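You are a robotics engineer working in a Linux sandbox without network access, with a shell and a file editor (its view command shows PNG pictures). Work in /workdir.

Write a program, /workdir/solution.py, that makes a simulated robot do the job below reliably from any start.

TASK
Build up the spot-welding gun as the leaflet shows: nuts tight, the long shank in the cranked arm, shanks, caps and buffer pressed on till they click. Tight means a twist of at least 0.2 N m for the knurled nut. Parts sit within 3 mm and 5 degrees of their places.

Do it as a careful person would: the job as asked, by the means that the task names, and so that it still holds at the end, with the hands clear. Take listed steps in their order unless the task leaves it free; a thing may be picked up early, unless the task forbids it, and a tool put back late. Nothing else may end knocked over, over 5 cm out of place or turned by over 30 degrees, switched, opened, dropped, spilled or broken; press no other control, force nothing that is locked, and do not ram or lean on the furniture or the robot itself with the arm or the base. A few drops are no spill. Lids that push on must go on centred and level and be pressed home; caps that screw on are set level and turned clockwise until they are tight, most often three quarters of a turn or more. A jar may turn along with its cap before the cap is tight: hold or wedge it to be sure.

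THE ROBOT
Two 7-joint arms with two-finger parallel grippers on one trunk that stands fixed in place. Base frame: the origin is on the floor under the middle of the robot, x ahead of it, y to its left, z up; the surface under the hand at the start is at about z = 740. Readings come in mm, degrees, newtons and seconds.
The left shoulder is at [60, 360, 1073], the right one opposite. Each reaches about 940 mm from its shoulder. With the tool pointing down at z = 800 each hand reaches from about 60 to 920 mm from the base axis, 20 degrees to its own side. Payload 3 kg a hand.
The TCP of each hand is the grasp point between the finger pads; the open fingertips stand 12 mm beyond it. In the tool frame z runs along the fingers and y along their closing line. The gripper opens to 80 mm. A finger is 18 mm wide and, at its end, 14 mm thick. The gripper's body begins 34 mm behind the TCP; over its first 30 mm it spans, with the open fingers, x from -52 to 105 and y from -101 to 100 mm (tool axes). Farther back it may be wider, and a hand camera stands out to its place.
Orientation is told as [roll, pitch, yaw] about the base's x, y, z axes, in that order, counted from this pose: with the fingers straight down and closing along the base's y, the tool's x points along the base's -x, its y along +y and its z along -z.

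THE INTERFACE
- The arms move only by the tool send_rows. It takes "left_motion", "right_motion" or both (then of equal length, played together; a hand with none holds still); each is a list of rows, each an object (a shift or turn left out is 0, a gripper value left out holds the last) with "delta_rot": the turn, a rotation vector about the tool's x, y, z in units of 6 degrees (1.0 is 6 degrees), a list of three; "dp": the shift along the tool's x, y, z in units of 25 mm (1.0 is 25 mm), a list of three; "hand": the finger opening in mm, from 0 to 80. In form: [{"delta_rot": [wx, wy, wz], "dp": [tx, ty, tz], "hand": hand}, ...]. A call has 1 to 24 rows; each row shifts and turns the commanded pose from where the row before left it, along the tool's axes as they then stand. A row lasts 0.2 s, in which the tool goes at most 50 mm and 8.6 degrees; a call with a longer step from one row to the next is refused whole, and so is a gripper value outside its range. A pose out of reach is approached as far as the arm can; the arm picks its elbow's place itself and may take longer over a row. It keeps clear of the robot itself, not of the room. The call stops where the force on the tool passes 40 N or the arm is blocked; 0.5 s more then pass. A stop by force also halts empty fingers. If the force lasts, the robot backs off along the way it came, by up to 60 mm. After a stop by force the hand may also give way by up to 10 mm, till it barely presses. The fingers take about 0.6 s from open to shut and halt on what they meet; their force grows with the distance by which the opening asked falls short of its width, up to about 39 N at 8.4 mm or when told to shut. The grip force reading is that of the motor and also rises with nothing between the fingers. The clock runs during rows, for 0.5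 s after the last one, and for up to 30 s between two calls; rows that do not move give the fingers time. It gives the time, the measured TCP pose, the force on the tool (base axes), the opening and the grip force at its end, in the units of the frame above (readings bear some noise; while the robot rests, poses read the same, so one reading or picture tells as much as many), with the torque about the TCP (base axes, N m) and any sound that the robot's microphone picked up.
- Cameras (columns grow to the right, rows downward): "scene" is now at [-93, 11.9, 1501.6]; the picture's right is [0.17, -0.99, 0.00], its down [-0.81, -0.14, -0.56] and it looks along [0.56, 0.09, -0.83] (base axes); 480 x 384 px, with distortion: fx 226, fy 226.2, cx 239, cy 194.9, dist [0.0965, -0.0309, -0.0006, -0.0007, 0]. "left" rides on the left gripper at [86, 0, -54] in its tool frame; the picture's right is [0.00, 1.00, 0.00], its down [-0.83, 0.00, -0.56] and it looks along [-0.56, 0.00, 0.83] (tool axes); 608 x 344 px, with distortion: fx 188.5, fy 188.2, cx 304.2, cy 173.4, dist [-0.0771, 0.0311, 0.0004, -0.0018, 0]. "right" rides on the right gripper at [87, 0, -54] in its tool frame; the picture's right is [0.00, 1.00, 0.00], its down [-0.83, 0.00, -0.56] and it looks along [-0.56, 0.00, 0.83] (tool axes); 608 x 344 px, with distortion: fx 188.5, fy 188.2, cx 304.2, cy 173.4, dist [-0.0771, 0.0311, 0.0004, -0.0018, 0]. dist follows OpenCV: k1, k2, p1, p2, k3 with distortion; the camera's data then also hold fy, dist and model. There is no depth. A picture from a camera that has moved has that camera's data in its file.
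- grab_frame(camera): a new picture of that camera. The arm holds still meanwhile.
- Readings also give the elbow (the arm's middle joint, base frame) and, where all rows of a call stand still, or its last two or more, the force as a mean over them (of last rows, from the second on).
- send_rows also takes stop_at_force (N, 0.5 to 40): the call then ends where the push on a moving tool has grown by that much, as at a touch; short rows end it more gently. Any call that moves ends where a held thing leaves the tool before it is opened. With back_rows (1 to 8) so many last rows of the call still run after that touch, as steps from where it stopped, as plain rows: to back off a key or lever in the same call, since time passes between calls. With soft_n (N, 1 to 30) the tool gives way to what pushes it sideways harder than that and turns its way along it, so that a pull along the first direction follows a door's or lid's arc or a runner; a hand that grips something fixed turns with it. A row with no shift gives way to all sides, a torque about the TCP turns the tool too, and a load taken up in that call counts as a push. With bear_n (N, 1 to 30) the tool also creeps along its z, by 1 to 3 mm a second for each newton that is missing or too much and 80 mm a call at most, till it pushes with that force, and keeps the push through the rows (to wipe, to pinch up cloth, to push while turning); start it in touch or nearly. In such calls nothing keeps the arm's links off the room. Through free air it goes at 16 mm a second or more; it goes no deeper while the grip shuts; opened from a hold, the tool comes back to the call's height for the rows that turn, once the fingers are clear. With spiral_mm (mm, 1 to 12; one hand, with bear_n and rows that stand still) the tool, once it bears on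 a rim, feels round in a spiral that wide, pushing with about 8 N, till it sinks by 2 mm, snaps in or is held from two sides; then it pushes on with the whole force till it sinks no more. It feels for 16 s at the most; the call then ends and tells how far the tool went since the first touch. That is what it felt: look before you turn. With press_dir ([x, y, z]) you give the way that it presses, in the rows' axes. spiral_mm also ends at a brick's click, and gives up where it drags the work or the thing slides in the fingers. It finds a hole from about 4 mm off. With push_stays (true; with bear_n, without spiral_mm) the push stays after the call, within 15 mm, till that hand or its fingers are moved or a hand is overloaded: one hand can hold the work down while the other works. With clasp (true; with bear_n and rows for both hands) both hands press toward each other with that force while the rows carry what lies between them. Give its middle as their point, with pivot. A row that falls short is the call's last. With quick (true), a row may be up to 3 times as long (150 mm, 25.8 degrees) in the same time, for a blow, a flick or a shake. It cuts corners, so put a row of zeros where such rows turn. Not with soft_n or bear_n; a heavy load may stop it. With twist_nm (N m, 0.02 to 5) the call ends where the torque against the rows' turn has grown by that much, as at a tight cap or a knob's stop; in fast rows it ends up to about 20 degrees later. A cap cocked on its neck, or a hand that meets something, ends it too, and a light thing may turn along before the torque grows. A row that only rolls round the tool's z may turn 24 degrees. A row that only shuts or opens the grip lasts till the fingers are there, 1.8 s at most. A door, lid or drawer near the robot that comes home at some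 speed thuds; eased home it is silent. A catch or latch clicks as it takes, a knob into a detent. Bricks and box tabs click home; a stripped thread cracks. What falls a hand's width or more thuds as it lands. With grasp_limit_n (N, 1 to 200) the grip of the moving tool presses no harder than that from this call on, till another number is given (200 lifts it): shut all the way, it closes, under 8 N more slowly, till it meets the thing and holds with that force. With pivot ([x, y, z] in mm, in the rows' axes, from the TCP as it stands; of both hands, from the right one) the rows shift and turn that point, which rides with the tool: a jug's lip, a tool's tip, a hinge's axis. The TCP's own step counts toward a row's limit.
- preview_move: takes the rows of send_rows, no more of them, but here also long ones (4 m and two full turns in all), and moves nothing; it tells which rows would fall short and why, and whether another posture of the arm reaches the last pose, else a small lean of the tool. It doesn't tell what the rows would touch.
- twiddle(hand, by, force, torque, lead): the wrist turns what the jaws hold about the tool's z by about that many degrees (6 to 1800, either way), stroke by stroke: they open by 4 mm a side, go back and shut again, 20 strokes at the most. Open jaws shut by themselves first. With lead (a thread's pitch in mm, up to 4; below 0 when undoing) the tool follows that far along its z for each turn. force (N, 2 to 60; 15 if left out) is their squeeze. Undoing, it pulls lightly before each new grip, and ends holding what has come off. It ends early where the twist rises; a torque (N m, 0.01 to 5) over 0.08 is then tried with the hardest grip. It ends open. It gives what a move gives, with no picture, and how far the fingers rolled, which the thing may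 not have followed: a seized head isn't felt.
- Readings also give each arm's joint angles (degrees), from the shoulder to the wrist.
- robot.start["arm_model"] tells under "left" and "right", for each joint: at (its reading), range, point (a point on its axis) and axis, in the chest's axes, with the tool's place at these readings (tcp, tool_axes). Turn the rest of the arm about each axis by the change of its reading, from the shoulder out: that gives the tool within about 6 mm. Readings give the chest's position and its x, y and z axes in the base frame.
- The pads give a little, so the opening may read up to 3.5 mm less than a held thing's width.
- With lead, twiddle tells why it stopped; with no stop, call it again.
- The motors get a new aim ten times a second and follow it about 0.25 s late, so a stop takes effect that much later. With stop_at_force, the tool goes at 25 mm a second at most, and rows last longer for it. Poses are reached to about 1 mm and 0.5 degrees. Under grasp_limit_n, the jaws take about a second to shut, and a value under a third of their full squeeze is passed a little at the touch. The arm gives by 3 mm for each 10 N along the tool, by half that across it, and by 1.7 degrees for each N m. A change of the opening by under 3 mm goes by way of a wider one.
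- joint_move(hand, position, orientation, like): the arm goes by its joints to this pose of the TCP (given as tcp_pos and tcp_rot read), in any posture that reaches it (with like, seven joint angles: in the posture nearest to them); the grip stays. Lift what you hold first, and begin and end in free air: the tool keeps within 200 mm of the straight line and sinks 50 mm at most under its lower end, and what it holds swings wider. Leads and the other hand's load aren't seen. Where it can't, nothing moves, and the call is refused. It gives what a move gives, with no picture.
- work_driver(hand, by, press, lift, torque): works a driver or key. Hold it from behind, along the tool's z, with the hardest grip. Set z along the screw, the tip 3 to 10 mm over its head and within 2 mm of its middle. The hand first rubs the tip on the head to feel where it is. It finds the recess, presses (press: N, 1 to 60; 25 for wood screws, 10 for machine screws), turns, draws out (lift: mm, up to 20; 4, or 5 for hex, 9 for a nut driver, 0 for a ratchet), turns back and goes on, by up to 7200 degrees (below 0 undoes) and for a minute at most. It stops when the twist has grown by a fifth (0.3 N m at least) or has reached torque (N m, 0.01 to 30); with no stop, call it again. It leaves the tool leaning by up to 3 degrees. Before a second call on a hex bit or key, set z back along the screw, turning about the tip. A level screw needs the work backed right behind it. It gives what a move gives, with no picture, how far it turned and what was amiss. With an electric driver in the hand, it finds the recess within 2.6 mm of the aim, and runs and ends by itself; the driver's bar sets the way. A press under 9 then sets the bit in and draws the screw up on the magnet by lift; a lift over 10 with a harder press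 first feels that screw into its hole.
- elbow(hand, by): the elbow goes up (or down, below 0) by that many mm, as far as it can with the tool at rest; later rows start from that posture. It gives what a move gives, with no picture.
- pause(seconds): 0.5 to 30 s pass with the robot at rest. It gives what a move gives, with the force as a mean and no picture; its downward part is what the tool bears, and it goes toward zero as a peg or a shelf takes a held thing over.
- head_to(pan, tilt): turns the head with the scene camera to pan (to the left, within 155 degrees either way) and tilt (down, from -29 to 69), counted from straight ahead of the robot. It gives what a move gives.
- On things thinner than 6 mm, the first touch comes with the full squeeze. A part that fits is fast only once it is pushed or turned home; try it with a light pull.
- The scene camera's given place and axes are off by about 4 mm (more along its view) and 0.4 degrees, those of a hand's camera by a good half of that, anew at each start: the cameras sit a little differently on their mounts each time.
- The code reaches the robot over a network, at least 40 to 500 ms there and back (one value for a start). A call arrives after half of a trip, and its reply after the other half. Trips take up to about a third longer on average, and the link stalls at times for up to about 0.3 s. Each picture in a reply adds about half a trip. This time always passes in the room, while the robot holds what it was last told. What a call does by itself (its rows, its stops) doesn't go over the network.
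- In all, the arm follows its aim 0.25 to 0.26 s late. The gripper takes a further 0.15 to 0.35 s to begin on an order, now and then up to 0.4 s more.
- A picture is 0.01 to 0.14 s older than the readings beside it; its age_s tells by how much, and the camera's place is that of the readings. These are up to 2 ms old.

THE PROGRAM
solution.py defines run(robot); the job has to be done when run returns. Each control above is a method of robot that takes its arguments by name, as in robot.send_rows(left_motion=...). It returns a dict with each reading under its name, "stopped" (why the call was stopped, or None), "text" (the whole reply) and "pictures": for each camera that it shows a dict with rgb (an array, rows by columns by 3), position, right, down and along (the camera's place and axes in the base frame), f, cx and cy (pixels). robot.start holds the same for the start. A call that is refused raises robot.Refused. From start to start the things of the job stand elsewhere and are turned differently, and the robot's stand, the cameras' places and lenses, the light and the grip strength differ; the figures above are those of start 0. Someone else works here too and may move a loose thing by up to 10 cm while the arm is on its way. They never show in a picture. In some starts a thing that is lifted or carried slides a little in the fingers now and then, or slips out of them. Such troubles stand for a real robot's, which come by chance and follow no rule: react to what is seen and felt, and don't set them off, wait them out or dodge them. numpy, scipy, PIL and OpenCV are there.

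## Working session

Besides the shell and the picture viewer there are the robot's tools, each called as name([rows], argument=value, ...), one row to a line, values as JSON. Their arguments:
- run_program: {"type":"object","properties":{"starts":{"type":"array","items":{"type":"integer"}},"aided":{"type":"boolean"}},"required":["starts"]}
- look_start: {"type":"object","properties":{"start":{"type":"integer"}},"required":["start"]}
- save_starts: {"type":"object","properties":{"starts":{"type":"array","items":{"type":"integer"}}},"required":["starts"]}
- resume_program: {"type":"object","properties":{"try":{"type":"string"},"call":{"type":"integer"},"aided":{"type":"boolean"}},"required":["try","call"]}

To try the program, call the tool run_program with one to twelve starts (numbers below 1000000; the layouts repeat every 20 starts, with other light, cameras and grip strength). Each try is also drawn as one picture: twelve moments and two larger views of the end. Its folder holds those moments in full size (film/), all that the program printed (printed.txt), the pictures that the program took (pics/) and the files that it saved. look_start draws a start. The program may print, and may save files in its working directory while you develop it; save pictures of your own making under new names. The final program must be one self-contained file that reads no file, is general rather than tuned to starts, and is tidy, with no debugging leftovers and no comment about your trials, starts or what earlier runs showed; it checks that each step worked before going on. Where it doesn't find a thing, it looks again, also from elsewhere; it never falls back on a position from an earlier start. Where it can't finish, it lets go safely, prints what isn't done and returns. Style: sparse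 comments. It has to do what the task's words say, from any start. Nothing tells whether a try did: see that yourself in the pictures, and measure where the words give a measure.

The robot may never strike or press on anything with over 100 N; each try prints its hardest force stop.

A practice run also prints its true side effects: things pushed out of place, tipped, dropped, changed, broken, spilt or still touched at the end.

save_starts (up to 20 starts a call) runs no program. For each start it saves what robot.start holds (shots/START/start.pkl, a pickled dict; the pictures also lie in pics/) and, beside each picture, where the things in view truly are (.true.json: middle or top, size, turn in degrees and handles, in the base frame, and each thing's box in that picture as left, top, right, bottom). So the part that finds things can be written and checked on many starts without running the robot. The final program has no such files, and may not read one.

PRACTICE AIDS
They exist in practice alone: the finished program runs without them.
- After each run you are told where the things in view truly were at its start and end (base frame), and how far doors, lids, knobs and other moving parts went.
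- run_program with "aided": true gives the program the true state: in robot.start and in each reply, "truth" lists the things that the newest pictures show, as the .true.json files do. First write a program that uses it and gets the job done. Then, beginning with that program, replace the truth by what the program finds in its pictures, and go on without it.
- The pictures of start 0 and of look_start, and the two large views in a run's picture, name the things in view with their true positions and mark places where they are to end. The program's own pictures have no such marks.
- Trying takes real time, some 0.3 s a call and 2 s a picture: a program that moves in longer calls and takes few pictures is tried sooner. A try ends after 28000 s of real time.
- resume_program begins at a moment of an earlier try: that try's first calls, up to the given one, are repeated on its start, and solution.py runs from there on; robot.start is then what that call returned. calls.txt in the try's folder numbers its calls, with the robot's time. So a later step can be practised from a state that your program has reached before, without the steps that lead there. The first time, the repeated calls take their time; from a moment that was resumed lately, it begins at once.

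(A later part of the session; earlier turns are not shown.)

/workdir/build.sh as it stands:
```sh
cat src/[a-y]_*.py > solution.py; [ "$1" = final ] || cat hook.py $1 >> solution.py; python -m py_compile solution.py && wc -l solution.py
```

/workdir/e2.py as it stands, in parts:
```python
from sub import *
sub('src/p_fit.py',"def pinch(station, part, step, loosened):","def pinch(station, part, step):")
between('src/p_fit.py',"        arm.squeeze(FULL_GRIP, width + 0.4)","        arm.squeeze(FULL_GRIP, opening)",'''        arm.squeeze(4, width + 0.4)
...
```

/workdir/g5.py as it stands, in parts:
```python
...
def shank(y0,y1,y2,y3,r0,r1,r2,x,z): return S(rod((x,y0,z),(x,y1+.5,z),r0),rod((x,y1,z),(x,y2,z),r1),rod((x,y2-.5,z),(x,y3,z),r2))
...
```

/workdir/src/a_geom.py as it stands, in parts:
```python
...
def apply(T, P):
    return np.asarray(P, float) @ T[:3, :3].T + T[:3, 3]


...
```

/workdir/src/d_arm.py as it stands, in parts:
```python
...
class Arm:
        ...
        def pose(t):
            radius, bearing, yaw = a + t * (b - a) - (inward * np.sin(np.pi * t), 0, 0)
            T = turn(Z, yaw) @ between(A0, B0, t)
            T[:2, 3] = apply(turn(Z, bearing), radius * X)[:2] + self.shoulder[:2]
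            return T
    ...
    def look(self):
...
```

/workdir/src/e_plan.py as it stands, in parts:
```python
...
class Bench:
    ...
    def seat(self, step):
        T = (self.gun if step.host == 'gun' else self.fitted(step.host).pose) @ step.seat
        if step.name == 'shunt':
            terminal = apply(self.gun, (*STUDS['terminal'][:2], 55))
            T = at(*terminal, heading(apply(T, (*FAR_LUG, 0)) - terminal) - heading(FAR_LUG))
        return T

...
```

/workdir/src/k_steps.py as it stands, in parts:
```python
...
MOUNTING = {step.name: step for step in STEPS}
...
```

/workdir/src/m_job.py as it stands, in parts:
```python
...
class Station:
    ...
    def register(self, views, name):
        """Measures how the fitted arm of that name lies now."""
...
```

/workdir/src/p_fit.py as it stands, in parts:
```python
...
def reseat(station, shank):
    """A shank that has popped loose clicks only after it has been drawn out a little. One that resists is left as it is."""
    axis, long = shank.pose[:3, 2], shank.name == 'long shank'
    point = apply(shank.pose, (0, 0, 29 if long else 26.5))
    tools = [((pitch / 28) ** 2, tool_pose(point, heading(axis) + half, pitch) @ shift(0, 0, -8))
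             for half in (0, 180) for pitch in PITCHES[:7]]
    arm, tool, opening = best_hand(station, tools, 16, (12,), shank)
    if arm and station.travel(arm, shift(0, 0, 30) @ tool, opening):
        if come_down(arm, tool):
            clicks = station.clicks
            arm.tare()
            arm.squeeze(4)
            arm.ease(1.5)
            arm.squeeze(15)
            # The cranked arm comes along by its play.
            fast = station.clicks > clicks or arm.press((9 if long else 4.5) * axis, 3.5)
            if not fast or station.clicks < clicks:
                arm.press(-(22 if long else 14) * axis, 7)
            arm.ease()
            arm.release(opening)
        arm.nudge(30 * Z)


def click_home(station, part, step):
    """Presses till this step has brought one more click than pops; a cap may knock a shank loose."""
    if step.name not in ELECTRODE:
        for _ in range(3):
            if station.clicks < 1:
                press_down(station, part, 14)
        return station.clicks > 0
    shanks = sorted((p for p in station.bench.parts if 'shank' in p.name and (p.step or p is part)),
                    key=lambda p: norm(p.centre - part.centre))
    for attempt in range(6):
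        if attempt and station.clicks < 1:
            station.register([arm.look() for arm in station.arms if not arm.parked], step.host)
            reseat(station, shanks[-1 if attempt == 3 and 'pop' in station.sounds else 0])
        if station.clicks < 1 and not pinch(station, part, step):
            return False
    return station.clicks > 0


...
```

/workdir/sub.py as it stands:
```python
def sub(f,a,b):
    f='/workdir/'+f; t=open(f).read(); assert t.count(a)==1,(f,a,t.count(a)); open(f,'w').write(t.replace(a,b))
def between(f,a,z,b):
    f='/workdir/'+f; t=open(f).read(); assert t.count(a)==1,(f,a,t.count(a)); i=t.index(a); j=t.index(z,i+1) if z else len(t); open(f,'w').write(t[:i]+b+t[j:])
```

```bash
cd /workdir && export PYTHONPATH=.:$PYTHONPATH && python - <<'EOF'
from sub import sub
P='src/p_fit.py'
sub(P, '''            station.register([arm.look() for arm in station.arms if not arm.parked], step.host)
''', '')
sub(P, '''    axis, long = shank.pose[:3, 2], shank.name == 'long shank'
    point = apply(shank.pose, (0, 0, 29 if long else 26.5))
''', '''    seat, long = station.bench.seat(MOUNTING[shank.name]), shank.name == 'long shank'
    axis, point = seat[:3, 2], apply(seat, (0, 0, 29 if long else 26.5))
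''')
EOF
sh build.sh; cat src/e_plan.py
```

```text
2691 solution.py


# ---------------------------------------------------------------- the bench and the ways to take hold of things

def at(x, y, z, yaw=0):
    return shift(x, y, z) @ turn(Z, yaw)


def across(angle):
    return turn(Z, angle)[:3, 0]


# Where a part is pinched: the point, the closing line (None on a round part), the width there,
# how far the fingertips may go past the point, and a cost for the less handy ones.
HOLDS = {
    'straight arm': [((x, 0, 10), Y, 16, 7, abs(x + 63) / 6) for x in (-63, -53, -73, -85)],
    'clamp plate': [((x, 0, 5), Y, 24, 4, abs(x) / 12) for x in (0, -12, 12, -22, 22)] + [((0, 0, 5), X, 66, 4, 2)],
    'nut': [((0, 0, 10), None, 25.2, 6, 0), ((0, 0, 11.5), None, 25.2, 3, 2)],
    'buffer': [((0, 0, 11), None, 18, 7, 0), ((0, 0, 13), None, 18, 4, 1.5), ((0, 0, 5), None, 18, 4, 3)],
    'washer': [((0, 0, 2.4), None, 34, 8, 0)],
    'sleeve': [((0, 0, 21), None, 19.6, 8, 0), ((0, 0, 25), None, 19.6, 4, 1.5)],
    'cranked arm': [((*CRANK_STUD, 30), across(a), 7.6, 5, abs(a - 116) / 40) for a in (116, 86, 146, 56, 176, 26)]
    + [((*s * across(151)[:2], 10), across(61), 37.4 - s / 8, 7, 3 + abs(s - 63) / 6) for s in (63, 56, 48)],
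    'large bush': [((0, 0, 22), None, 30, 4, 0), ((0, 0, 5), None, 17.4, 4, 2)],
    'small bush': [((0, 0, 12), None, 20, 4, 0), ((0, 0, 2), None, 11.4, 3, 3)],
    'pin': [((0, 0, 33), None, 18, 4, 0)],
    'side plate': [((x, 0, 5), Y, 32, 4, abs(x) / 12) for x in (0, -12, 12, -24, 24)],
    'shunt': [((-87, 10.3, 7), across(44), 16, 5.5, 0), ((-76, 3.7, 7), across(69), 14, 5.5, 0.7),
              ((-94, 20.7, 7), across(25.5), 15, 5.5, 1.5)],
    'short shank': [((0, 0, 27), None, 16, 4, 0)],
    'long shank': [((0, 0, 33), None, 16, 4, 0)],
    'cap': [((0, 0, 11), None, 16, 4, 0)],
}
ROUND = {name for name, holds in HOLDS.items() if holds[0][1] is None}
# One that lies on its side can also be taken by its two ends.
for _name in ROUND - {'washer'}:
    _length = SHAPES[_name].points[:, 2].max()
    HOLDS[_name].append(((0, 0, _length / 2), Z, _length, 4, 3))
TWO_WAY = {'clamp plate', 'side plate'}
# These tip in the fingers unless the hand stands square over them.
HEAVY = {'straight arm', 'cranked arm', 'shunt'}
# The tilts at which a part can lie, the handiest first.
RESTS = {'nut': (0, 90, 180), 'buffer': (0, 90, 180), 'sleeve': (0, 90), 'large bush': (0, 73, 180), 'small bush': (0, 67, 180),
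         'pin': (0, 79, 180), 'short shank': (90,), 'long shank': (90,), 'cap': (90, 0, 180), 'clamp plate': (0, 90)}
# How far over its seat a part may be let go.
DROPS = {'washer': (0, 8, 14), 'sleeve': (0, 6), 'large bush': (3,), 'small bush': (3,)}
PITCHES = (0, 10, -10, 18, -18, 25, -25, 32, -31, 39, -36, 45, 52)


class Part:
    def __init__(self, name, pose):
        self.name, self.shape, self.pose = name, SHAPES[name], pose
        self.step = None
        self.just_found = self.strayed = False

    @property
    def centre(self):
        return apply(self.pose, self.shape.centre)

    @property
    def floor(self):
        return apply(self.pose, self.shape.points)[:, 2].min()

    @property
    def lying(self):
        return self.name in ROUND and abs(self.pose[2, 2]) < 0.8

    def overlaps(self, other):
        return any(b.shape.distance(apply(inv(b.pose) @ a.pose, [s.centre for s in a.shape.solids])).min() < 2
                   for a, b in ((self, other), (other, self)))


@functools.cache
def part_bulk(name):
    return Bulk([(s, np.eye(4)) for s in SHAPES[name].solids])


class Bench:
    def __init__(self, gun, tray, leaflet):
        self.gun, self.tray, self.leaflet = gun, tray, leaflet
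        self.outline, self.parts, self.step = None, [], None
        self.empty_grabs = []

    def things(self, without=None):
        fixed = [(GUN, self.gun), (TRAY, self.tray), (LEAFLET, self.leaflet)]
        return fixed + [(p.shape, p.pose) for p in self.parts if p is not without]

    def loose(self, name=None):
        return [p for p in self.parts if p.step is None and name in (None, p.name)]

    def fitted(self, name):
        return next(p for p in self.parts if p.step and p.name == name)

    def seat(self, step):
        T = (self.gun if step.host == 'gun' else self.fitted(step.host).pose) @ step.seat
        if step.name == 'shunt':
            terminal = apply(self.gun, (*STUDS['terminal'][:2], 55))
            T = at(*terminal, heading(apply(T, (*FAR_LUG, 0)) - terminal) - heading(FAR_LUG))
        return T

    def move_host(self, host, pose):
        host.pose = pose
        for part in self.parts:
            if part.step and part.step.host == host.name:
                part.pose = self.seat(part.step)

    def obstacles(self, near, reach, without=None, above=0):
        """The solids within reach of a point that stand higher than a level."""
        placed = [(s, T) for shape, T in self.things(without) for s in shape.solids
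                  if norm(apply(T, s.centre) - near) < reach + s.radius and apply(T, s.points)[:, 2].max() > above]
        return Bulk(placed or [(LEAFLET.solids[0], self.leaflet)])

    def ground(self, part):
        """The level that the fingers have to stay above: the tray's pegs leave room under a part, its cradles take some."""
        point = apply(inv(self.tray), (*part.centre[:2], BENCH_LEVEL + 4))
        if TRAY.solids[0].distance(point)[0] > 0:
            return part.floor
        in_cradle = part.lying and abs(point[1] + 60) < 32 and min(abs(point[0] - x) for x in CRADLES) < 4
        return BENCH_LEVEL + 11 if in_cradle else min(part.floor, BENCH_LEVEL + 8)

    def levels_under(self, point, without=None):
        """The heights of the surfaces that lie over and under the point."""
        levels = {BENCH_LEVEL}
        for shape, T in self.things(without):
            for solid in shape.solids if norm((apply(T, shape.centre) - point)[:2]) < shape.radius else []:
                top = apply(T, solid.points)[:, 2].max()
                if solid.distance(apply(inv(T), (*point[:2], top - 0.5)))[0] < 0:
                    levels.add(round(top, 1))
        return levels

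    def headroom(self, part, things=None):
        """How well the part clears what overhangs it when it is lifted straight up."""
        floor, reach = part.floor, 50 + part.shape.radius
        over = [(s, T) for shape, T in things or self.things(part) for s in shape.solids
                if norm(apply(T, s.centre) - part.centre) < reach + s.radius and apply(T, s.points)[:, 2].min() > floor + 4]
        return min(Bulk(over).clearance(part_bulk(part.name), shift(0, 0, h) @ part.pose) for h in (8, 20, 32, 45)) if over else 25

    def admits(self, part):
        """Whether the part can lie so: it touches something, and is not sunk in a block of the gun. It may stand on a post."""
        P = apply(inv(self.gun) @ part.pose, np.vstack([part.shape.P[::3], part.shape.centre]))
        sunk = -min(s.distance(P).min() for s in GUN.solids if s.paint != 'steel' or s.radius > 35)
        air = min(part.floor - BENCH_LEVEL, self.obstacles(part.centre, part.shape.radius).clearance(part_bulk(part.name), part.pose))
        inside = any(other.shape.distance(apply(inv(other.pose), part.centre))[0] < 0 for other in self.parts if other.step)
        return sunk < 4.5 and air < 3.5 and part.floor > BENCH_LEVEL - 2.5 and not inside

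    def margin(self, part, T):
        """How far inside the bench's edges the part would be."""
        return -self.outline.distance(apply(T, part.shape.points)).max()

    @contextlib.contextmanager
    def supposing(self, part, pose):
        before, part.pose = part.pose, pose
        yield
        part.pose = before


def spun_to(pose, direction):
    """The pose of a round part, turned about its own axis till its y lies toward the direction."""
    return pose @ turn(Z, heading(direction @ pose[:3, :3]) - 90)


def on_bench(shape, T, level=BENCH_LEVEL):
    return shift(0, 0, level - apply(T, shape.points)[:, 2].min()) @ T


def crowding(clearance, needed=1.0):
    return np.inf if clearance < needed else 4 * (max(0, 9 - clearance) / 8) ** 2


def effort(arm, T):
    strain = arm.strain(T)
    return np.inf if strain > 1 else 2 * strain ** 2 + 2 * strain ** 6


def fingertip_drop(tool, width):
    """How far the lowest corner of the fingers lies below the middle of their ends."""
    return 9 * abs(tool[2, 0]) + (width / 2 + 18) * abs(tool[2, 1])


class Grip:
    """One way to take a part: the tool's pose, the opening on the way in, and the part's pose in the tool."""

    def __init__(self, arm, part, pose, hold, tool, ground):
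        self.arm, self.part, self.pose, self.hold, self.tool, self.ground = arm, part, pose, hold, tool, ground
        point, _, self.width, past, cost = hold
        self.cost, self.opening, self.quality = np.inf, None, None
        aside, _, ahead = (apply(pose, point) - tool[:3, 3]) @ tool[:3, :3]
        pitch, roll = np.degrees(np.arcsin(tool[2, :2]))
        lowest = tool[2, 3] + 12 * tool[2, 2] - fingertip_drop(tool, self.width)
        least_past = 2 - 5 * abs(tool[2, 0]) if part.lying else -1
        if abs(aside) < 5 and least_past < 12 - ahead < past + 0.01 and lowest > ground + 0.69 and abs(roll) < 35:
            skew = min(angle_between(tool[:3, 2], -pose[:3, 2]) / 3, 4) if part.name in HEAVY else 0
            self.cost = (cost + skew + (pitch / 28) ** 2 + 0.3 * (pitch < -1) + abs(roll) / 8 + (aside / 4) ** 2
                         + (past - 12 + ahead) / 4 + effort(arm, tool))
            if self.cost < np.inf:
                self.cost += arm.awkwardness(tool)

    def held(self):
        return inv(self.tool) @ (self.pose if self.hold[1] is not None else spun_to(self.pose, self.tool[:3, 1]))

    @property
    def key(self):
        return self.arm.name, (self.held * (20, 20, 20, 0.5)).round().astype(int).tobytes()

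    def varied(self, v):
        point = apply(self.pose, self.hold[0])
        tool = turned_about(self.tool, point, self.tool[:3, 1], 4 * v[0]) @ shift(2 * v[1], 0, v[2])
        if self.hold[1] is None:
            tool = turned_about(tool, point, self.pose[:3, 2], 4 * v[3])
        return Grip(self.arm, self.part, self.pose, self.hold, tool, self.ground)


def grip_poses(part, pose, point, closing):
    """The tool's poses with its fingers on either side of the point."""
    if closing is None:
        level = spun_to(pose, np.cross(Z, pose[:3, 2] + 1e-3 * X))
        spins = [half + s for half in (0, 180) for s in (0, 6, -6, 11, -11, 17, -17)] if part.lying else range(0, 360, 15)
        lines = [level[:3, :3] @ across(90 + spin) for spin in spins]
    else:
        lines = [side * pose[:3, :3] @ closing for side in (1, -1)]
    return [tool_pose(point, heading(line) - 90, pitch, np.degrees(np.arcsin(line[2])))
            for line in lines if abs(line[2]) < 0.57 for pitch in PITCHES]


def grips(bench, arms, part):
    return grips_in_reach(bench, arms, part) if bench.headroom(part) > -2.5 else []


def grips_in_reach(bench, arms, part):
    """The handiest come first."""
    poses, ground, found = [part.pose], bench.ground(part), []
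    if part.name == 'sleeve' and part.lying:
        poses.append(turned_about(part.pose, part.centre, Z, 180))
    for pose, hold in itertools.product(poses, HOLDS[part.name]):
        point, closing, width, past, _ = hold
        for tool in grip_poses(part, pose, apply(pose, point), closing):
            depth = min(past, (tool[2, 3] - ground - 0.7 - fingertip_drop(tool, width)) / -tool[2, 2])
            found += [Grip(arm, part, pose, hold, tool @ shift(0, 0, depth - 12), ground) for arm in arms]
    return sorted((g for g in found if g.cost < np.inf), key=lambda g: g.cost)


def hand_room(around, tool, gap, needed=1):
    """The hand's clearance at the pose and on its way down to it."""
    room = 25
    for height in (0, 12, 26, 45):
        if room >= needed:
            room = min(room, around.clearance(hand_bulk(round(gap)), shift(0, 0, height) @ tool))
    return room


def room_cost(around, floor, tool, width, slack, give=0):
    """The cost of the hand's nearness to other things, and the widest safe opening."""
    best = np.inf, width + slack[-1]
    if hand_bulk(None).lowest(tool) > floor + 3:
        for extra in slack:
            cost = crowding(hand_room(around, tool, width + extra, 1 - give) + give) + (slack[0] - extra) / 6
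            best = min(best, (cost, width + extra))
            if cost < 0.5:
                break
    return best


def fouls_part(grip):
    hand = hand_bulk(round(grip.width + 2) if grip.part.name in ROUND else None)
    return hand.clearance(part_bulk(grip.part.name), grip.held) < 0.3


def grip_room(around, grip):
    if fouls_part(grip):
        return np.inf
    cost, grip.opening = room_cost(around, grip.ground, grip.tool, grip.width, (14, 9, 5))
    return cost if cost < np.inf and around.clearance(hand_bulk(round(grip.width)), grip.tool) > 0 else np.inf


def surroundings(bench, part):
    return bench.obstacles(part.centre, 260, part, bench.ground(part) + 1)


def with_eased(bench, part, options):
    """The grips, and with them the most promising ones shifted and leaned into what room there is."""
    around, starts = surroundings(bench, part), []

    def tightness(grip):
        if grip.cost == np.inf or hand_bulk(None).lowest(grip.tool) < grip.ground + 3 or fouls_part(grip):
            return np.inf
        return grip.cost + 2 * crowding(hand_room(around, grip.tool, grip.width + 6, -4), -np.inf)

    for _, grip in cheapest((tightness(g), g) for g in options):
        if len(starts) < 10 and all(g.arm is not grip.arm or apart(g.tool, grip.tool) > 35 for g in starts):
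            starts.append(grip)
    return sorted(options + [climb(tightness, g, Grip.varied, 120)[1] for g in starts], key=lambda g: g.cost)


def free_grips(bench, part, options):
    """The grips that have room, with their costs."""
    around = surroundings(bench, part)
    for grip in options:
        cost = grip.cost + grip_room(around, grip)
        if cost < np.inf:
            yield cost, grip


def best_way_in(grip, target, around, give=0):
    """The cost of bringing the held part to its place, the part's pose there, and how far over it to let go."""
    name, held, options, best = grip.part.name, grip.held, [], (np.inf, None, 0)
    for spin in range(0, 360, 15) if name in ROUND else (0, 180) if name in TWO_WAY else (0,):
        tool = target @ turn(Z, spin) @ inv(held)
        lean = angle_between(tool[:3, 2], -Z)
        if lean < 70 and abs(tool[2, 1]) < 0.55:
            options.append((effort(grip.arm, tool) + (lean / 40) ** 2 + 6 * abs(tool[2, 1]) + grip.arm.awkwardness(tool), tool))
    for (cost, tool), drop in itertools.product(cheapest(options), DROPS.get(name, (0,))):
        if cost + drop / 8 < best[0]:
            cost += drop / 8 + room_cost(around, BENCH_LEVEL, shift(0, 0, drop + 2) @ tool, grip.width, (7,), give)[0] / 2
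            if cost < best[0]:
                best = cost, tool @ held, drop
    return best


def plan_direct(bench, part, options, target, bound=np.inf):
    """The cost of the best grip that both lifts the part and brings it to the target, and that grip."""
    here, there = surroundings(bench, part), bench.obstacles(target[:3, 3], 330, part)
    ways, best = {}, (bound, None)
    for grip in options:
        if grip.cost >= best[0]:
            break
        if grip.key not in ways:
            ways[grip.key] = best_way_in(grip, target, there)[0]
        if grip.cost + ways[grip.key] < best[0]:
            best = least(best, (grip.cost + ways[grip.key] + grip_room(here, grip), grip))
    return best if best[1] else (np.inf, None)


LEANS = np.array([tool_pose((0, 0, 0), 0, pitch, roll) for pitch in range(-60, 61, 2) for roll in range(-24, 25, 6)])


def set_downs(name, width, held):
    """How the held part can be set on the bench: the cost, its pose when let go, and the pose it comes to rest in."""
    shape, poses, options = SHAPES[name], LEANS @ held, []
    up = poses[:, 2, :3]
    rests = [(0, 0), (0, 180)] if name in TWO_WAY | {'washer', 'sleeve'} else [(0, RESTS.get(name, (0,))[0])]
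    for rank, rest in rests + list(enumerate(RESTS.get(name, ())))[1:]:
        leeway = 2 if (name, rest) == ('pin', 0) else 18 if name in ROUND - {'washer'} and not rest % 180 else 32
        side = unit(up * (1, 1, 0) if name in ROUND else up * Y)
        wanted = np.sin(np.radians(rest)) * side + np.cos(np.radians(rest)) * Z
        off = np.degrees(np.arccos(np.clip((up * wanted).sum(1), -1, 1)))
        costs = 9 * rank + (off / 12) ** 2 + 2 * (1 + LEANS[:, 2, 2]) + 3 * abs(LEANS[:, 2, 1])
        for k in sorted(np.flatnonzero(off <= leeway), key=costs.__getitem__):
            if options and costs[k] > options[0][0]:
                break
            T = on_bench(shape, shift(-apply(poses[k], shape.centre)) @ poses[k])
            body, fingers = (hand_bulk(gap).lowest(T @ inv(held)) - BENCH_LEVEL for gap in (None, round(width + 8)))
            lift = 0 if body > 3.5 and fingers > 0.3 else max(6 - body, 3 - fingers)
            # A small part that is to fall on its side anyway may be let go from a little higher.
            if lift <= (14 if name in ROUND and rest % 180 else 0):
                fallen = turned_about(T, apply(T, shape.centre), unit(np.cross(T[:3, :3] @ wanted[k], Z)), off[k])
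                cost = costs[k] + crowding(body + lift) / 2 + lift / 2
                options = cheapest(options + [(cost, shift(0, 0, lift) @ T, on_bench(shape, fallen))], 1)
    return options


def free_spots(bench, arms, part, near):
    P = level_grid(200, 900, -600, 800, BENCH_LEVEL + 4, 25).reshape(-1, 3)
    room = np.min([shape.distance(apply(inv(T), P)) for shape, T in bench.things(part) + [(GUN_SPACE, bench.gun)]]
                  + [-bench.outline.distance(P)], 0)
    need = min(part.shape.radius, 50) + 22
    options = [(sum(min(effort(arm, tool_pose(p)), 4) for arm in arms) + norm(p - near) / 250 + 4 * need / r, p)
               for p, r in zip(P, room) if r > need]
    spots = []
    for _, p in cheapest(options):
        if all(norm(p - q) > 45 for q in spots):
            spots.append(p)
    return [p * (1, 1, 0) for p in spots]


def best_set_down(bench, arms, grip, held, target, onward):
    """A free spot for the held part: the cost, its pose when let go and at rest. onward() rates the pose at rest."""
    part, options = grip.part, []
    around = bench.obstacles(target[:3, 3], 2000, part)
    for cost, T, rest in set_downs(part.name, grip.width, held):
        for rank, spot in enumerate(free_spots(bench, arms, part, target[:3, 3])):
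            placings = [at(*spot, yaw) for yaw in range(0, 360, 30)]
            placings = cheapest((effort(grip.arm, S @ T @ inv(held)) + grip.arm.awkwardness(S @ T @ inv(held)), S) for S in placings)
            roomy = [(c, S) for c, S in placings if bench.margin(part, S @ T) > 18 and around.clearance(part_bulk(part.name), S @ T) > 15
                     and around.clearance(hand_bulk(round(grip.width + 14)), S @ T @ inv(held)) > 8]
            for c, S in roomy[:1] if part.name in ROUND and rest[2, 2] > 0.9 else roomy[::3]:
                with bench.supposing(part, S @ rest):
                    options.append((cost + c + rank / 10 + onward(), S @ T, S @ rest))
            if len(cheapest(options)) >= 4 or len(options) > 24:
                break
    return least((np.inf, None, None), *options)


def anywhere(bench, arms, grip):
    """A pose for the held part on a free spot, with the hand upright."""
    tools = [tool_pose(spot, yaw) for spot in free_spots(bench, arms, grip.part, grip.arm.pose[:3, 3])[:5] for yaw in range(0, 360, 30)]
    around = bench.obstacles(tools[0][:3, 3], 2000, grip.part)
    poses = [on_bench(grip.part.shape, tool @ grip.held) for tool in tools]
    return min(poses, key=lambda T: effort(grip.arm, T @ inv(grip.held)) + max(0, 12 - bench.margin(grip.part, T))
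               + max(0, 12 - around.clearance(part_bulk(grip.part.name), T))
               + max(0, 8 - around.clearance(hand_bulk(round(grip.width + 14)), T @ inv(grip.held))))


def grip_cost(bench, arms, part):
    return min([cost for cost, _ in itertools.islice(free_grips(bench, part, grips(bench, arms, part)), 6)] + [np.inf])


def onward_cost(bench, arms, part, target):
    """What it takes to go on from where the part lies; a round one may have to be turned over first."""
    cost = plan_direct(bench, part, grips(bench, arms, part), target, 20)[0]
    return min(cost, 14 + grip_cost(bench, arms, part)) if part.name in ROUND and part.pose[2, 2] < 0.8 else cost


def plan_relay(bench, arms, part, options, target):
    """The cost of the best grip for setting the part down the right way up and in easier reach, and that grip."""
    seen, plans = {}, []
    for cost, grip in free_grips(bench, part, options):
        if grip.key not in seen:
            seen[grip.key] = set_downs(part.name, grip.width, grip.held)
        plans += [(cost + way[0], cost, grip) for way in seen[grip.key]]
    for _, cost, grip in cheapest(plans, 3):
        cost += best_set_down(bench, arms, grip, grip.held, target, lambda: onward_cost(bench, arms, part, target))[0]
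        if cost < np.inf:
            return cost, grip
    return np.inf, None


def presses_on(part):
    """The costs and poses of a shut hand that presses on top of the part."""
    P = apply(part.pose, part.shape.points)
    top = P[P[:, 2] > P[:, 2].max() - 0.5].mean(0)
    points = [top] if part.name in ROUND else [apply(part.pose, hold[0]) for hold in HOLDS[part.name][-5:]]
    for (rank, point), yaw, pitch in itertools.product(enumerate(points), range(0, 360, 15), (0, 12, -12, 22, -22, 32)):
        tool = tool_pose((*point[:2], top[2] + 6), yaw, pitch) @ shift(0, 0, -12)
        for _ in range(3):
            tool = shift(0, 0, -hand_bulk(0).clearance(part_bulk(part.name), inv(tool) @ part.pose)) @ tool
        yield (pitch / 20) ** 2 + rank / 2, tool


def pushes_on(part, way):
    """The costs and poses of a shut hand that stands behind a small part to push it that way."""
    P = apply(part.pose, part.shape.points) - part.centre
    for yaw, pitch, height in itertools.product(range(0, 360, 15), (0, 15, -15), (-0.6, 0, 0.5) if part.name in ROUND else ()):
        tool = tool_pose(part.centre + height * P[:, 2].max() * Z, way + yaw, pitch) @ shift(0, 0, -12)
        fingers = np.array([(x, y, z) for x in (-9, 9) for y in (-15, 15) for z in (4, 12)]) @ tool[:3, :3].T + 12 * -tool[:3, 2]
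        back = (fingers @ across(way)).max() - (P @ across(way)).min() + 2.5
        if tool[2, 3] + 12 * tool[2, 2] - fingertip_drop(tool, 0) > part.floor + 1.5:
            yield 2 + (wrap(yaw, 90) / 25) ** 2 + (pitch / 20) ** 2 + 3 * max(height, 0), shift(-back * across(way)) @ tool


def slides(bench, part, way, around):
    """How far the part can slide that way, and the shift to where it comes to rest, which may be on a lower level."""
    bulk, drop = part_bulk(part.name), 0
    start = min(around(0).clearance(bulk, part.pose), 0.5)
    for length in range(5, 181, 5):
        move = shift(length * across(way) - drop * Z)
        if around(drop).clearance(bulk, move @ part.pose) < start - 1.2 or bench.margin(part, move @ part.pose) < 15:
            return
        if length in (15, 30, 45, 60, 90, 120, 150, 180):
            under = [level for level in bench.levels_under(apply(move, part.centre), part) if level < part.floor + 3]
            fall = round(max(part.floor - max(under + [BENCH_LEVEL]), 0))
            if fall < 3 or around(fall).clearance(bulk, shift(length * across(way) - fall * Z) @ part.pose) > 0:
                yield length, fall * (fall >= 3)
                if fall >= 3 and part.name in ROUND:
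                    return


def plan_drag(bench, arms, part):
    """For a part that lies too tight for the fingers: the cost, arm, tool pose and shift to slide it out by a fingertip,
    and whether that presses on its top."""
    around = functools.cache(lambda fall: bench.obstacles(part.centre, 420, part, part.floor - fall + 1))
    samples = []
    for grip in grips_in_reach(bench, arms, part):
        if len(samples) < 40 and all(apart(grip.tool, other.tool) > 35 for other in samples) and not fouls_part(grip):
            samples.append(grip)

    def tightness(move, fall):
        best = 22 - min(around(fall).clearance(part_bulk(part.name), move @ part.pose), 25) / 3
        for grip in samples:
            cost = grip.cost + min(min(effort(arm, move @ grip.tool) for arm in arms), 30) - effort(grip.arm, grip.tool)
            if cost < best:
                best = min(best, cost + 1.5 * crowding(hand_room(around(fall), move @ grip.tool, grip.width + 9, -4), -np.inf))
        return best

    def usable(options):
        options = [(cost + effort(arm, tool) + arm.awkwardness(tool), arm, tool) for cost, tool in options for arm in arms]
        return cheapest((cost + room_cost(around(0), part.floor, tool, 0, (2,))[0] / 2, arm, tool) for cost, arm, tool in cheapest(options))

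    on_top, now, ends = usable(presses_on(part)), tightness(np.eye(4), 0), []
    for way in heading(part.pose[:3, 2]) * part.lying + np.arange(0, 360, 22.5):
        for length, fall in slides(bench, part, way, around):
            cost = tightness(shift(length * across(way) - fall * Z), fall)
            if cost < now - 0.5:
                ends.append((cost + length / 50 + fall / 10, way, length))
    behind, best = functools.cache(lambda way: usable(pushes_on(part, way))), (np.inf,)
    for cost, way, length in cheapest(ends):
        if cost >= best[0]:
            break
        rolling = 8 * part.lying * abs(across(way + 90) @ part.pose[:3, 2]) + 2 * part.lying
        options = [(c + rolling, arm, tool, True) for c, arm, tool in on_top] + [(*o, False) for o in behind(way)]
        for extra, arm, tool, pressing in cheapest(options):
            if cost + extra >= best[0]:
                break
            path = [shift(s * across(way)) @ tool for s in np.arange(length + 3, 0, -7)]
            if arm.strain(path[0]) < 1 and all(around(0).clearance(hand_bulk(2), T) > 1.2 for T in path):
                best = cost + extra, arm, tool, (length + 2.5 * (not pressing)) * across(way), pressing
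    return best
```

```bash
cd /workdir && for d in runs/017_*; do echo $d $(grep -c . $d/log.txt) $(grep "^STEP" $d/log.txt | tail -1) "|" $(head -c 200 $d/printed.txt | head -1); done; for d in runs/015_*; do echo $d $(grep "^STEP" $d/log.txt | tail -1) "|" $(head -c 130 $d/printed.txt | head -1); done; cat drops.py
```

```text
runs/017_start40 2328 STEP 19 cap t2009.0 pic128 | Stopped: the hands cannot get at the cap. Not fitted: cap.
runs/017_start41 4780 STEP 20 check |
runs/017_start42 2127 STEP 14 nut t1861.4 pic110 | Stopped: the hands cannot get at the nut. Not fitted: nut, nut, short shank, long shank, cap, cap.
runs/017_start43 856 STEP 7 large bush t634.5 pic49 | Stopped: the large bush is nowhere to be seen. Not fitted: large bush, small bush, pin, side plate, nut, nut, shunt, nut, nut, short shank, long shank, cap, cap.
runs/017_start44 1964 STEP 20 check |
runs/017_start45 801 STEP 5 sleeve t635.2 pic59 | Stopped: the sleeve is nowhere to be seen. Not fitted: sleeve, cranked arm, large bush, small bush, pin, side plate, nut, nut, shunt, nut, nut, short shank, long shank, cap, cap.
runs/017_start46 2411 STEP 19 cap t1961.1 pic115 | Stopped: the hands cannot get at the cap. Not fitted: cap.
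runs/017_start47 1815 STEP 19 cap t1959.0 pic121 | Stopped: the hands cannot get at the cap. Not fitted: cap.
runs/017_start48 2529 STEP 19 cap t2413.7 pic139 | Stopped: the hands cannot get at the cap. Not fitted: cap.
runs/017_start49 1670 STEP 14 nut t1272.6 pic97 | Stopped: the nut would not go on. Not fitted: nut, nut, short shank, long shank, cap, cap.
runs/017_start50 3369 STEP 19 cap t2275.8 pic136 | Stopped: the cap would not go on. Not fitted: cap.
runs/017_start51 2281 STEP 19 cap t2256.1 pic131 | Stopped: the hands cannot get at the cap. Not fitted: cap.
runs/015_start21 STEP 9 pin t755.9 pic66 | Stopped: the hands cannot get at the pin. Not fitted: pin, side plate, nut, nut, shunt, nut, nut, short shank, long shank, cap, ca
runs/015_start22 STEP 9 pin t1025.4 pic106 | Stopped: the hands cannot get at the pin. Not fitted: pin, side plate, nut, nut, shunt, nut, nut, short shank, long shank, cap, ca
runs/015_start23 STEP 7 large bush t911.9 pic101 | Stopped: the hands cannot get at the large bush. Not fitted: large bush, small bush, pin, side plate, nut, nut, shunt, nut, nut, s
runs/015_start24 STEP 19 cap t2157.9 pic110 |
runs/015_start25 STEP 19 cap t2144.0 pic140 | Stopped: the hands cannot get at the cap. Not fitted: cap.
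runs/015_start27 STEP 8 small bush t797.2 pic63 | Stopped: the small bush would not go on. Not fitted: small bush, pin, side plate, nut, nut, shunt, nut, nut, short shank, long sha
runs/015_start29 STEP 4 washer t445.9 pic42 | Stopped: the hands cannot get at the washer. Not fitted: washer, sleeve, cranked arm, large bush, small bush, pin, side plate, nut
runs/015_start30 STEP 19 cap t2028.0 pic136 | Stopped: the cap is nowhere to be seen. Not fitted: cap.
runs/015_start33 STEP 19 cap t2135.9 pic124 |
runs/015_start38 STEP 5 sleeve t992.8 pic76 | Stopped: the sleeve would not go on. Not fitted: sleeve, cranked arm, large bush, small bush, pin, side plate, nut, nut, shunt, nu
runs/015_start39 STEP 19 cap t2412.5 pic129 |
from dev import *
import re,os
for f in sorted(_g.glob('runs/01[2-9]*/log.txt')) if (_g:=__import__('glob')) else []:
    run=f.split('/')[1]; L=open(f).read().split('\n'); step=None; pic=0; held=False; t0=0; lifts=0; out=[]
    if not os.path.exists(f'runs/{run}/survey.pkl'): continue
    gun=pickle.load(open(f'runs/{run}/survey.pkl','rb'))['gun']
    for i,l in enumerate(L):
        if l.startswith('STEP'): step=re.sub(r' t[\d.]+ pic.*','',l)[5:]
        m=re.match(r'    \[\d+\] pic (\d+)',l)
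        if m: pic=int(m[1])
        m=re.match(r'    \[\d+\] ([lr]) \S+ .*?t([\d.]+) \[([^]]*)\].* gap ([\d.-]+)',l)
        if m: t,pos,gap=float(m[2]),np.array(m[3].split(),float),float(m[4])
        if l.startswith('  take'): held=True; t0=t; p0=pos; g0=gap; lifts+=1
        elif held and m and gap>g0+3: held=False
        elif held and m and gap<g0-5:
            held=False; name=step.split(' ',1)[1]; res=''
            for k in range(pic+1,pic+6):
                try: T=pickle.load(open(f'runs/{run}/p{k:03d}.pkl','rb')).get('truth') or []
                except Exception: break
                ts=[x for x in T if 'centre' in x and all(w in x['name'].split() for w in name.split())]
                if ts:
                    x=min(ts,key=lambda x:norm(np.array(x['centre'])[:2]-pos[:2])); res=f"p{k} gun{apply(inv(gun),x['centre']).round()} tilt {x['tilt']}"; break
            out.append(f"   {step:16s} +{t-t0:.0f}s moved {norm(pos-p0):.0f} tcp gun{apply(inv(gun),pos).round()} -> {res}")
    print(run,'lifts',lifts); print('\n'.join(out)) if out else 0
```

```bash
cd /workdir && export OMP_NUM_THREADS=1 PYTHONPATH=.:$PYTHONPATH && python drops.py 2>&1 | cut -c1-170
```

```text
012_start12 lifts 44
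012_start13 lifts 30
   12 nut           +13s moved 307 tcp gun[ 46. -88. 118.] -> p102 gun[  -8. -101.   72.] tilt 0
   12 nut           +11s moved 175 tcp gun[ 55. -82. 123.] -> p153 gun[ 32. -28.  32.] tilt 90
012_start14 lifts 30
012_start15 lifts 14
   0 straight arm   +73s moved 121 tcp gun[ -72. -101.  106.] -> p24 gun[ -80. -100.   47.] tilt 2
012_start16 lifts 12
   0 straight arm   +4s moved 180 tcp gun[ -70. -103.  120.] -> p23 gun[-118. -214.    9.] tilt 0
   4 washer         +5s moved 273 tcp gun[  0.  -2. 122.] -> p45 gun[42. 27. 21.] tilt 180
012_start17 lifts 42
012_start18 lifts 38
   12 nut           +5s moved 308 tcp gun[177. -39. 110.] -> p96 gun[  67. -132.    8.] tilt 7
012_start19 lifts 26
013_start10 lifts 12
013_start12 lifts 14
013_start14 lifts 12
013_start15 lifts 14
   0 straight arm   +151s moved 121 tcp gun[-73. -99.  84.] -> p42 gun[ -79. -101.   47.] tilt 2
   0 straight arm   +3s moved 50 tcp gun[-101. -100.  103.] -> p52 gun[ -79. -101.   45.] tilt 0
   0 straight arm   +2s moved 54 tcp gun[-100. -100.  105.] -> p62 gun[ -79. -101.   45.] tilt 0
   0 straight arm   +3s moved 53 tcp gun[ -99. -101.  103.] -> p83 gun[ -79. -102.   45.] tilt 0
   0 straight arm   +2s moved 61 tcp gun[-102. -101.  111.] -> 
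013_start17 lifts 12
013_start19 lifts 8
013_start5 lifts 12
013_start9 lifts 10
015_start21 lifts 11
015_start22 lifts 14
   0 straight arm   +2s moved 87 tcp gun[ -18. -224.  100.] -> p23 gun[ -28. -212.   10.] tilt 0
015_start23 lifts 18
   6 cranked arm    +1s moved 53 tcp gun[-357. -217.   69.] -> p48 gun[-390. -197.   20.] tilt 0
   6 cranked arm    +4s moved 318 tcp gun[-143.   -4.  114.] -> p53 gun[-300. -125.   20.] tilt 0
015_start24 lifts 21
015_start25 lifts 27
   1 clamp plate    +2s moved 82 tcp gun[-238.   20.   98.] -> p33 gun[-242.   21.    5.] tilt 180
   19 cap           +2s moved 42 tcp gun[-177.   -1.   94.] -> 
015_start27 lifts 20
   8 small bush     +2s moved 112 tcp gun[248. 101. 136.] -> p67 gun[198.   3.   7.] tilt 180
015_start29 lifts 6
   4 washer         +5s moved 246 tcp gun[  1.  -0. 123.] -> p45 gun[115. -13.  22.] tilt 0
015_start30 lifts 23
015_start33 lifts 22
015_start38 lifts 18
015_start39 lifts 23
016_start23 lifts 13
016_start24 lifts 12
   4 washer         +6s moved 287 tcp gun[ -1.  -1. 124.] -> p33 gun[123.  18.  22.] tilt 180
016_start30 lifts 12
016_start33 lifts 12
017_start40 lifts 25
   6 cranked arm    +3s moved 193 tcp gun[-284.   38.  105.] -> p55 gun[-458.   -5.   20.] tilt 0
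017_start41 lifts 37
017_start42 lifts 23
   14 nut           +96s moved 357 tcp gun[ 36. -55. 147.] -> p114 gun[ 36. -55. 108.] tilt 0
017_start43 lifts 8
017_start44 lifts 21
017_start45 lifts 9
   2 nut            +2s moved 110 tcp gun[208. -94. 135.] -> p41 gun[212. -98.   7.] tilt 0
   4 washer         +9s moved 94 tcp gun[238. 128.  31.] -> p57 gun[230. 113.   3.] tilt 180
   5 sleeve         +4s moved 233 tcp gun[ 64.   0. 138.] -> p62 gun[126. -13.  29.] tilt 90
017_start46 lifts 21
   14 nut           +3s moved 79 tcp gun[ 242. -204.  102.] -> p91 gun[ 232. -261.    7.] tilt 0
017_start47 lifts 22
   19 cap           +3s moved 143 tcp gun[324. -51. 139.] -> p125 gun[ -0. 115.   9.] tilt 90
017_start48 lifts 21
017_start49 lifts 31
   0 straight arm   +6s moved 114 tcp gun[-161.  -77.  135.] -> p23 gun[ -72. -224.   10.] tilt 0
   14 nut           +2s moved 75 tcp gun[ 168. -231.  100.] -> p100 gun[ 145. -197.    7.] tilt 180
017_start50 lifts 26
017_start51 lifts 23
018_start52 lifts 16
018_start53 lifts 15
   4 washer         +4s moved 161 tcp gun[123.  27. 134.] -> p145 gun[199.  33.   2.] tilt 0
018_start54 lifts 8
018_start55 lifts 16
018_start56 lifts 13
   13 shunt         +2s moved 76 tcp gun[-290.   88.  101.] -> p166 gun[-233.   60.    7.] tilt 0
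018_start57 lifts 14
018_start58 lifts 14
018_start59 lifts 18
   1 clamp plate    +4s moved 293 tcp gun[   6. -100.  121.] -> p33 gun[ 137. -144.    5.] tilt 180
   6 cranked arm    +1s moved 54 tcp gun[-353. -201.  102.] -> p79 gun[-382. -211.   20.] tilt 0
   13 shunt         +60s moved 239 tcp gun[-421.  -92.  122.] -> p110 gun[-298.   93.    7.] tilt 0
018_start60 lifts 13
018_start61 lifts 16
018_start62 lifts 10
018_start63 lifts 16
   7 large bush     +29s moved 232 tcp gun[332. -42. 219.] -> p76 gun[390.  21.  20.] tilt 73
```

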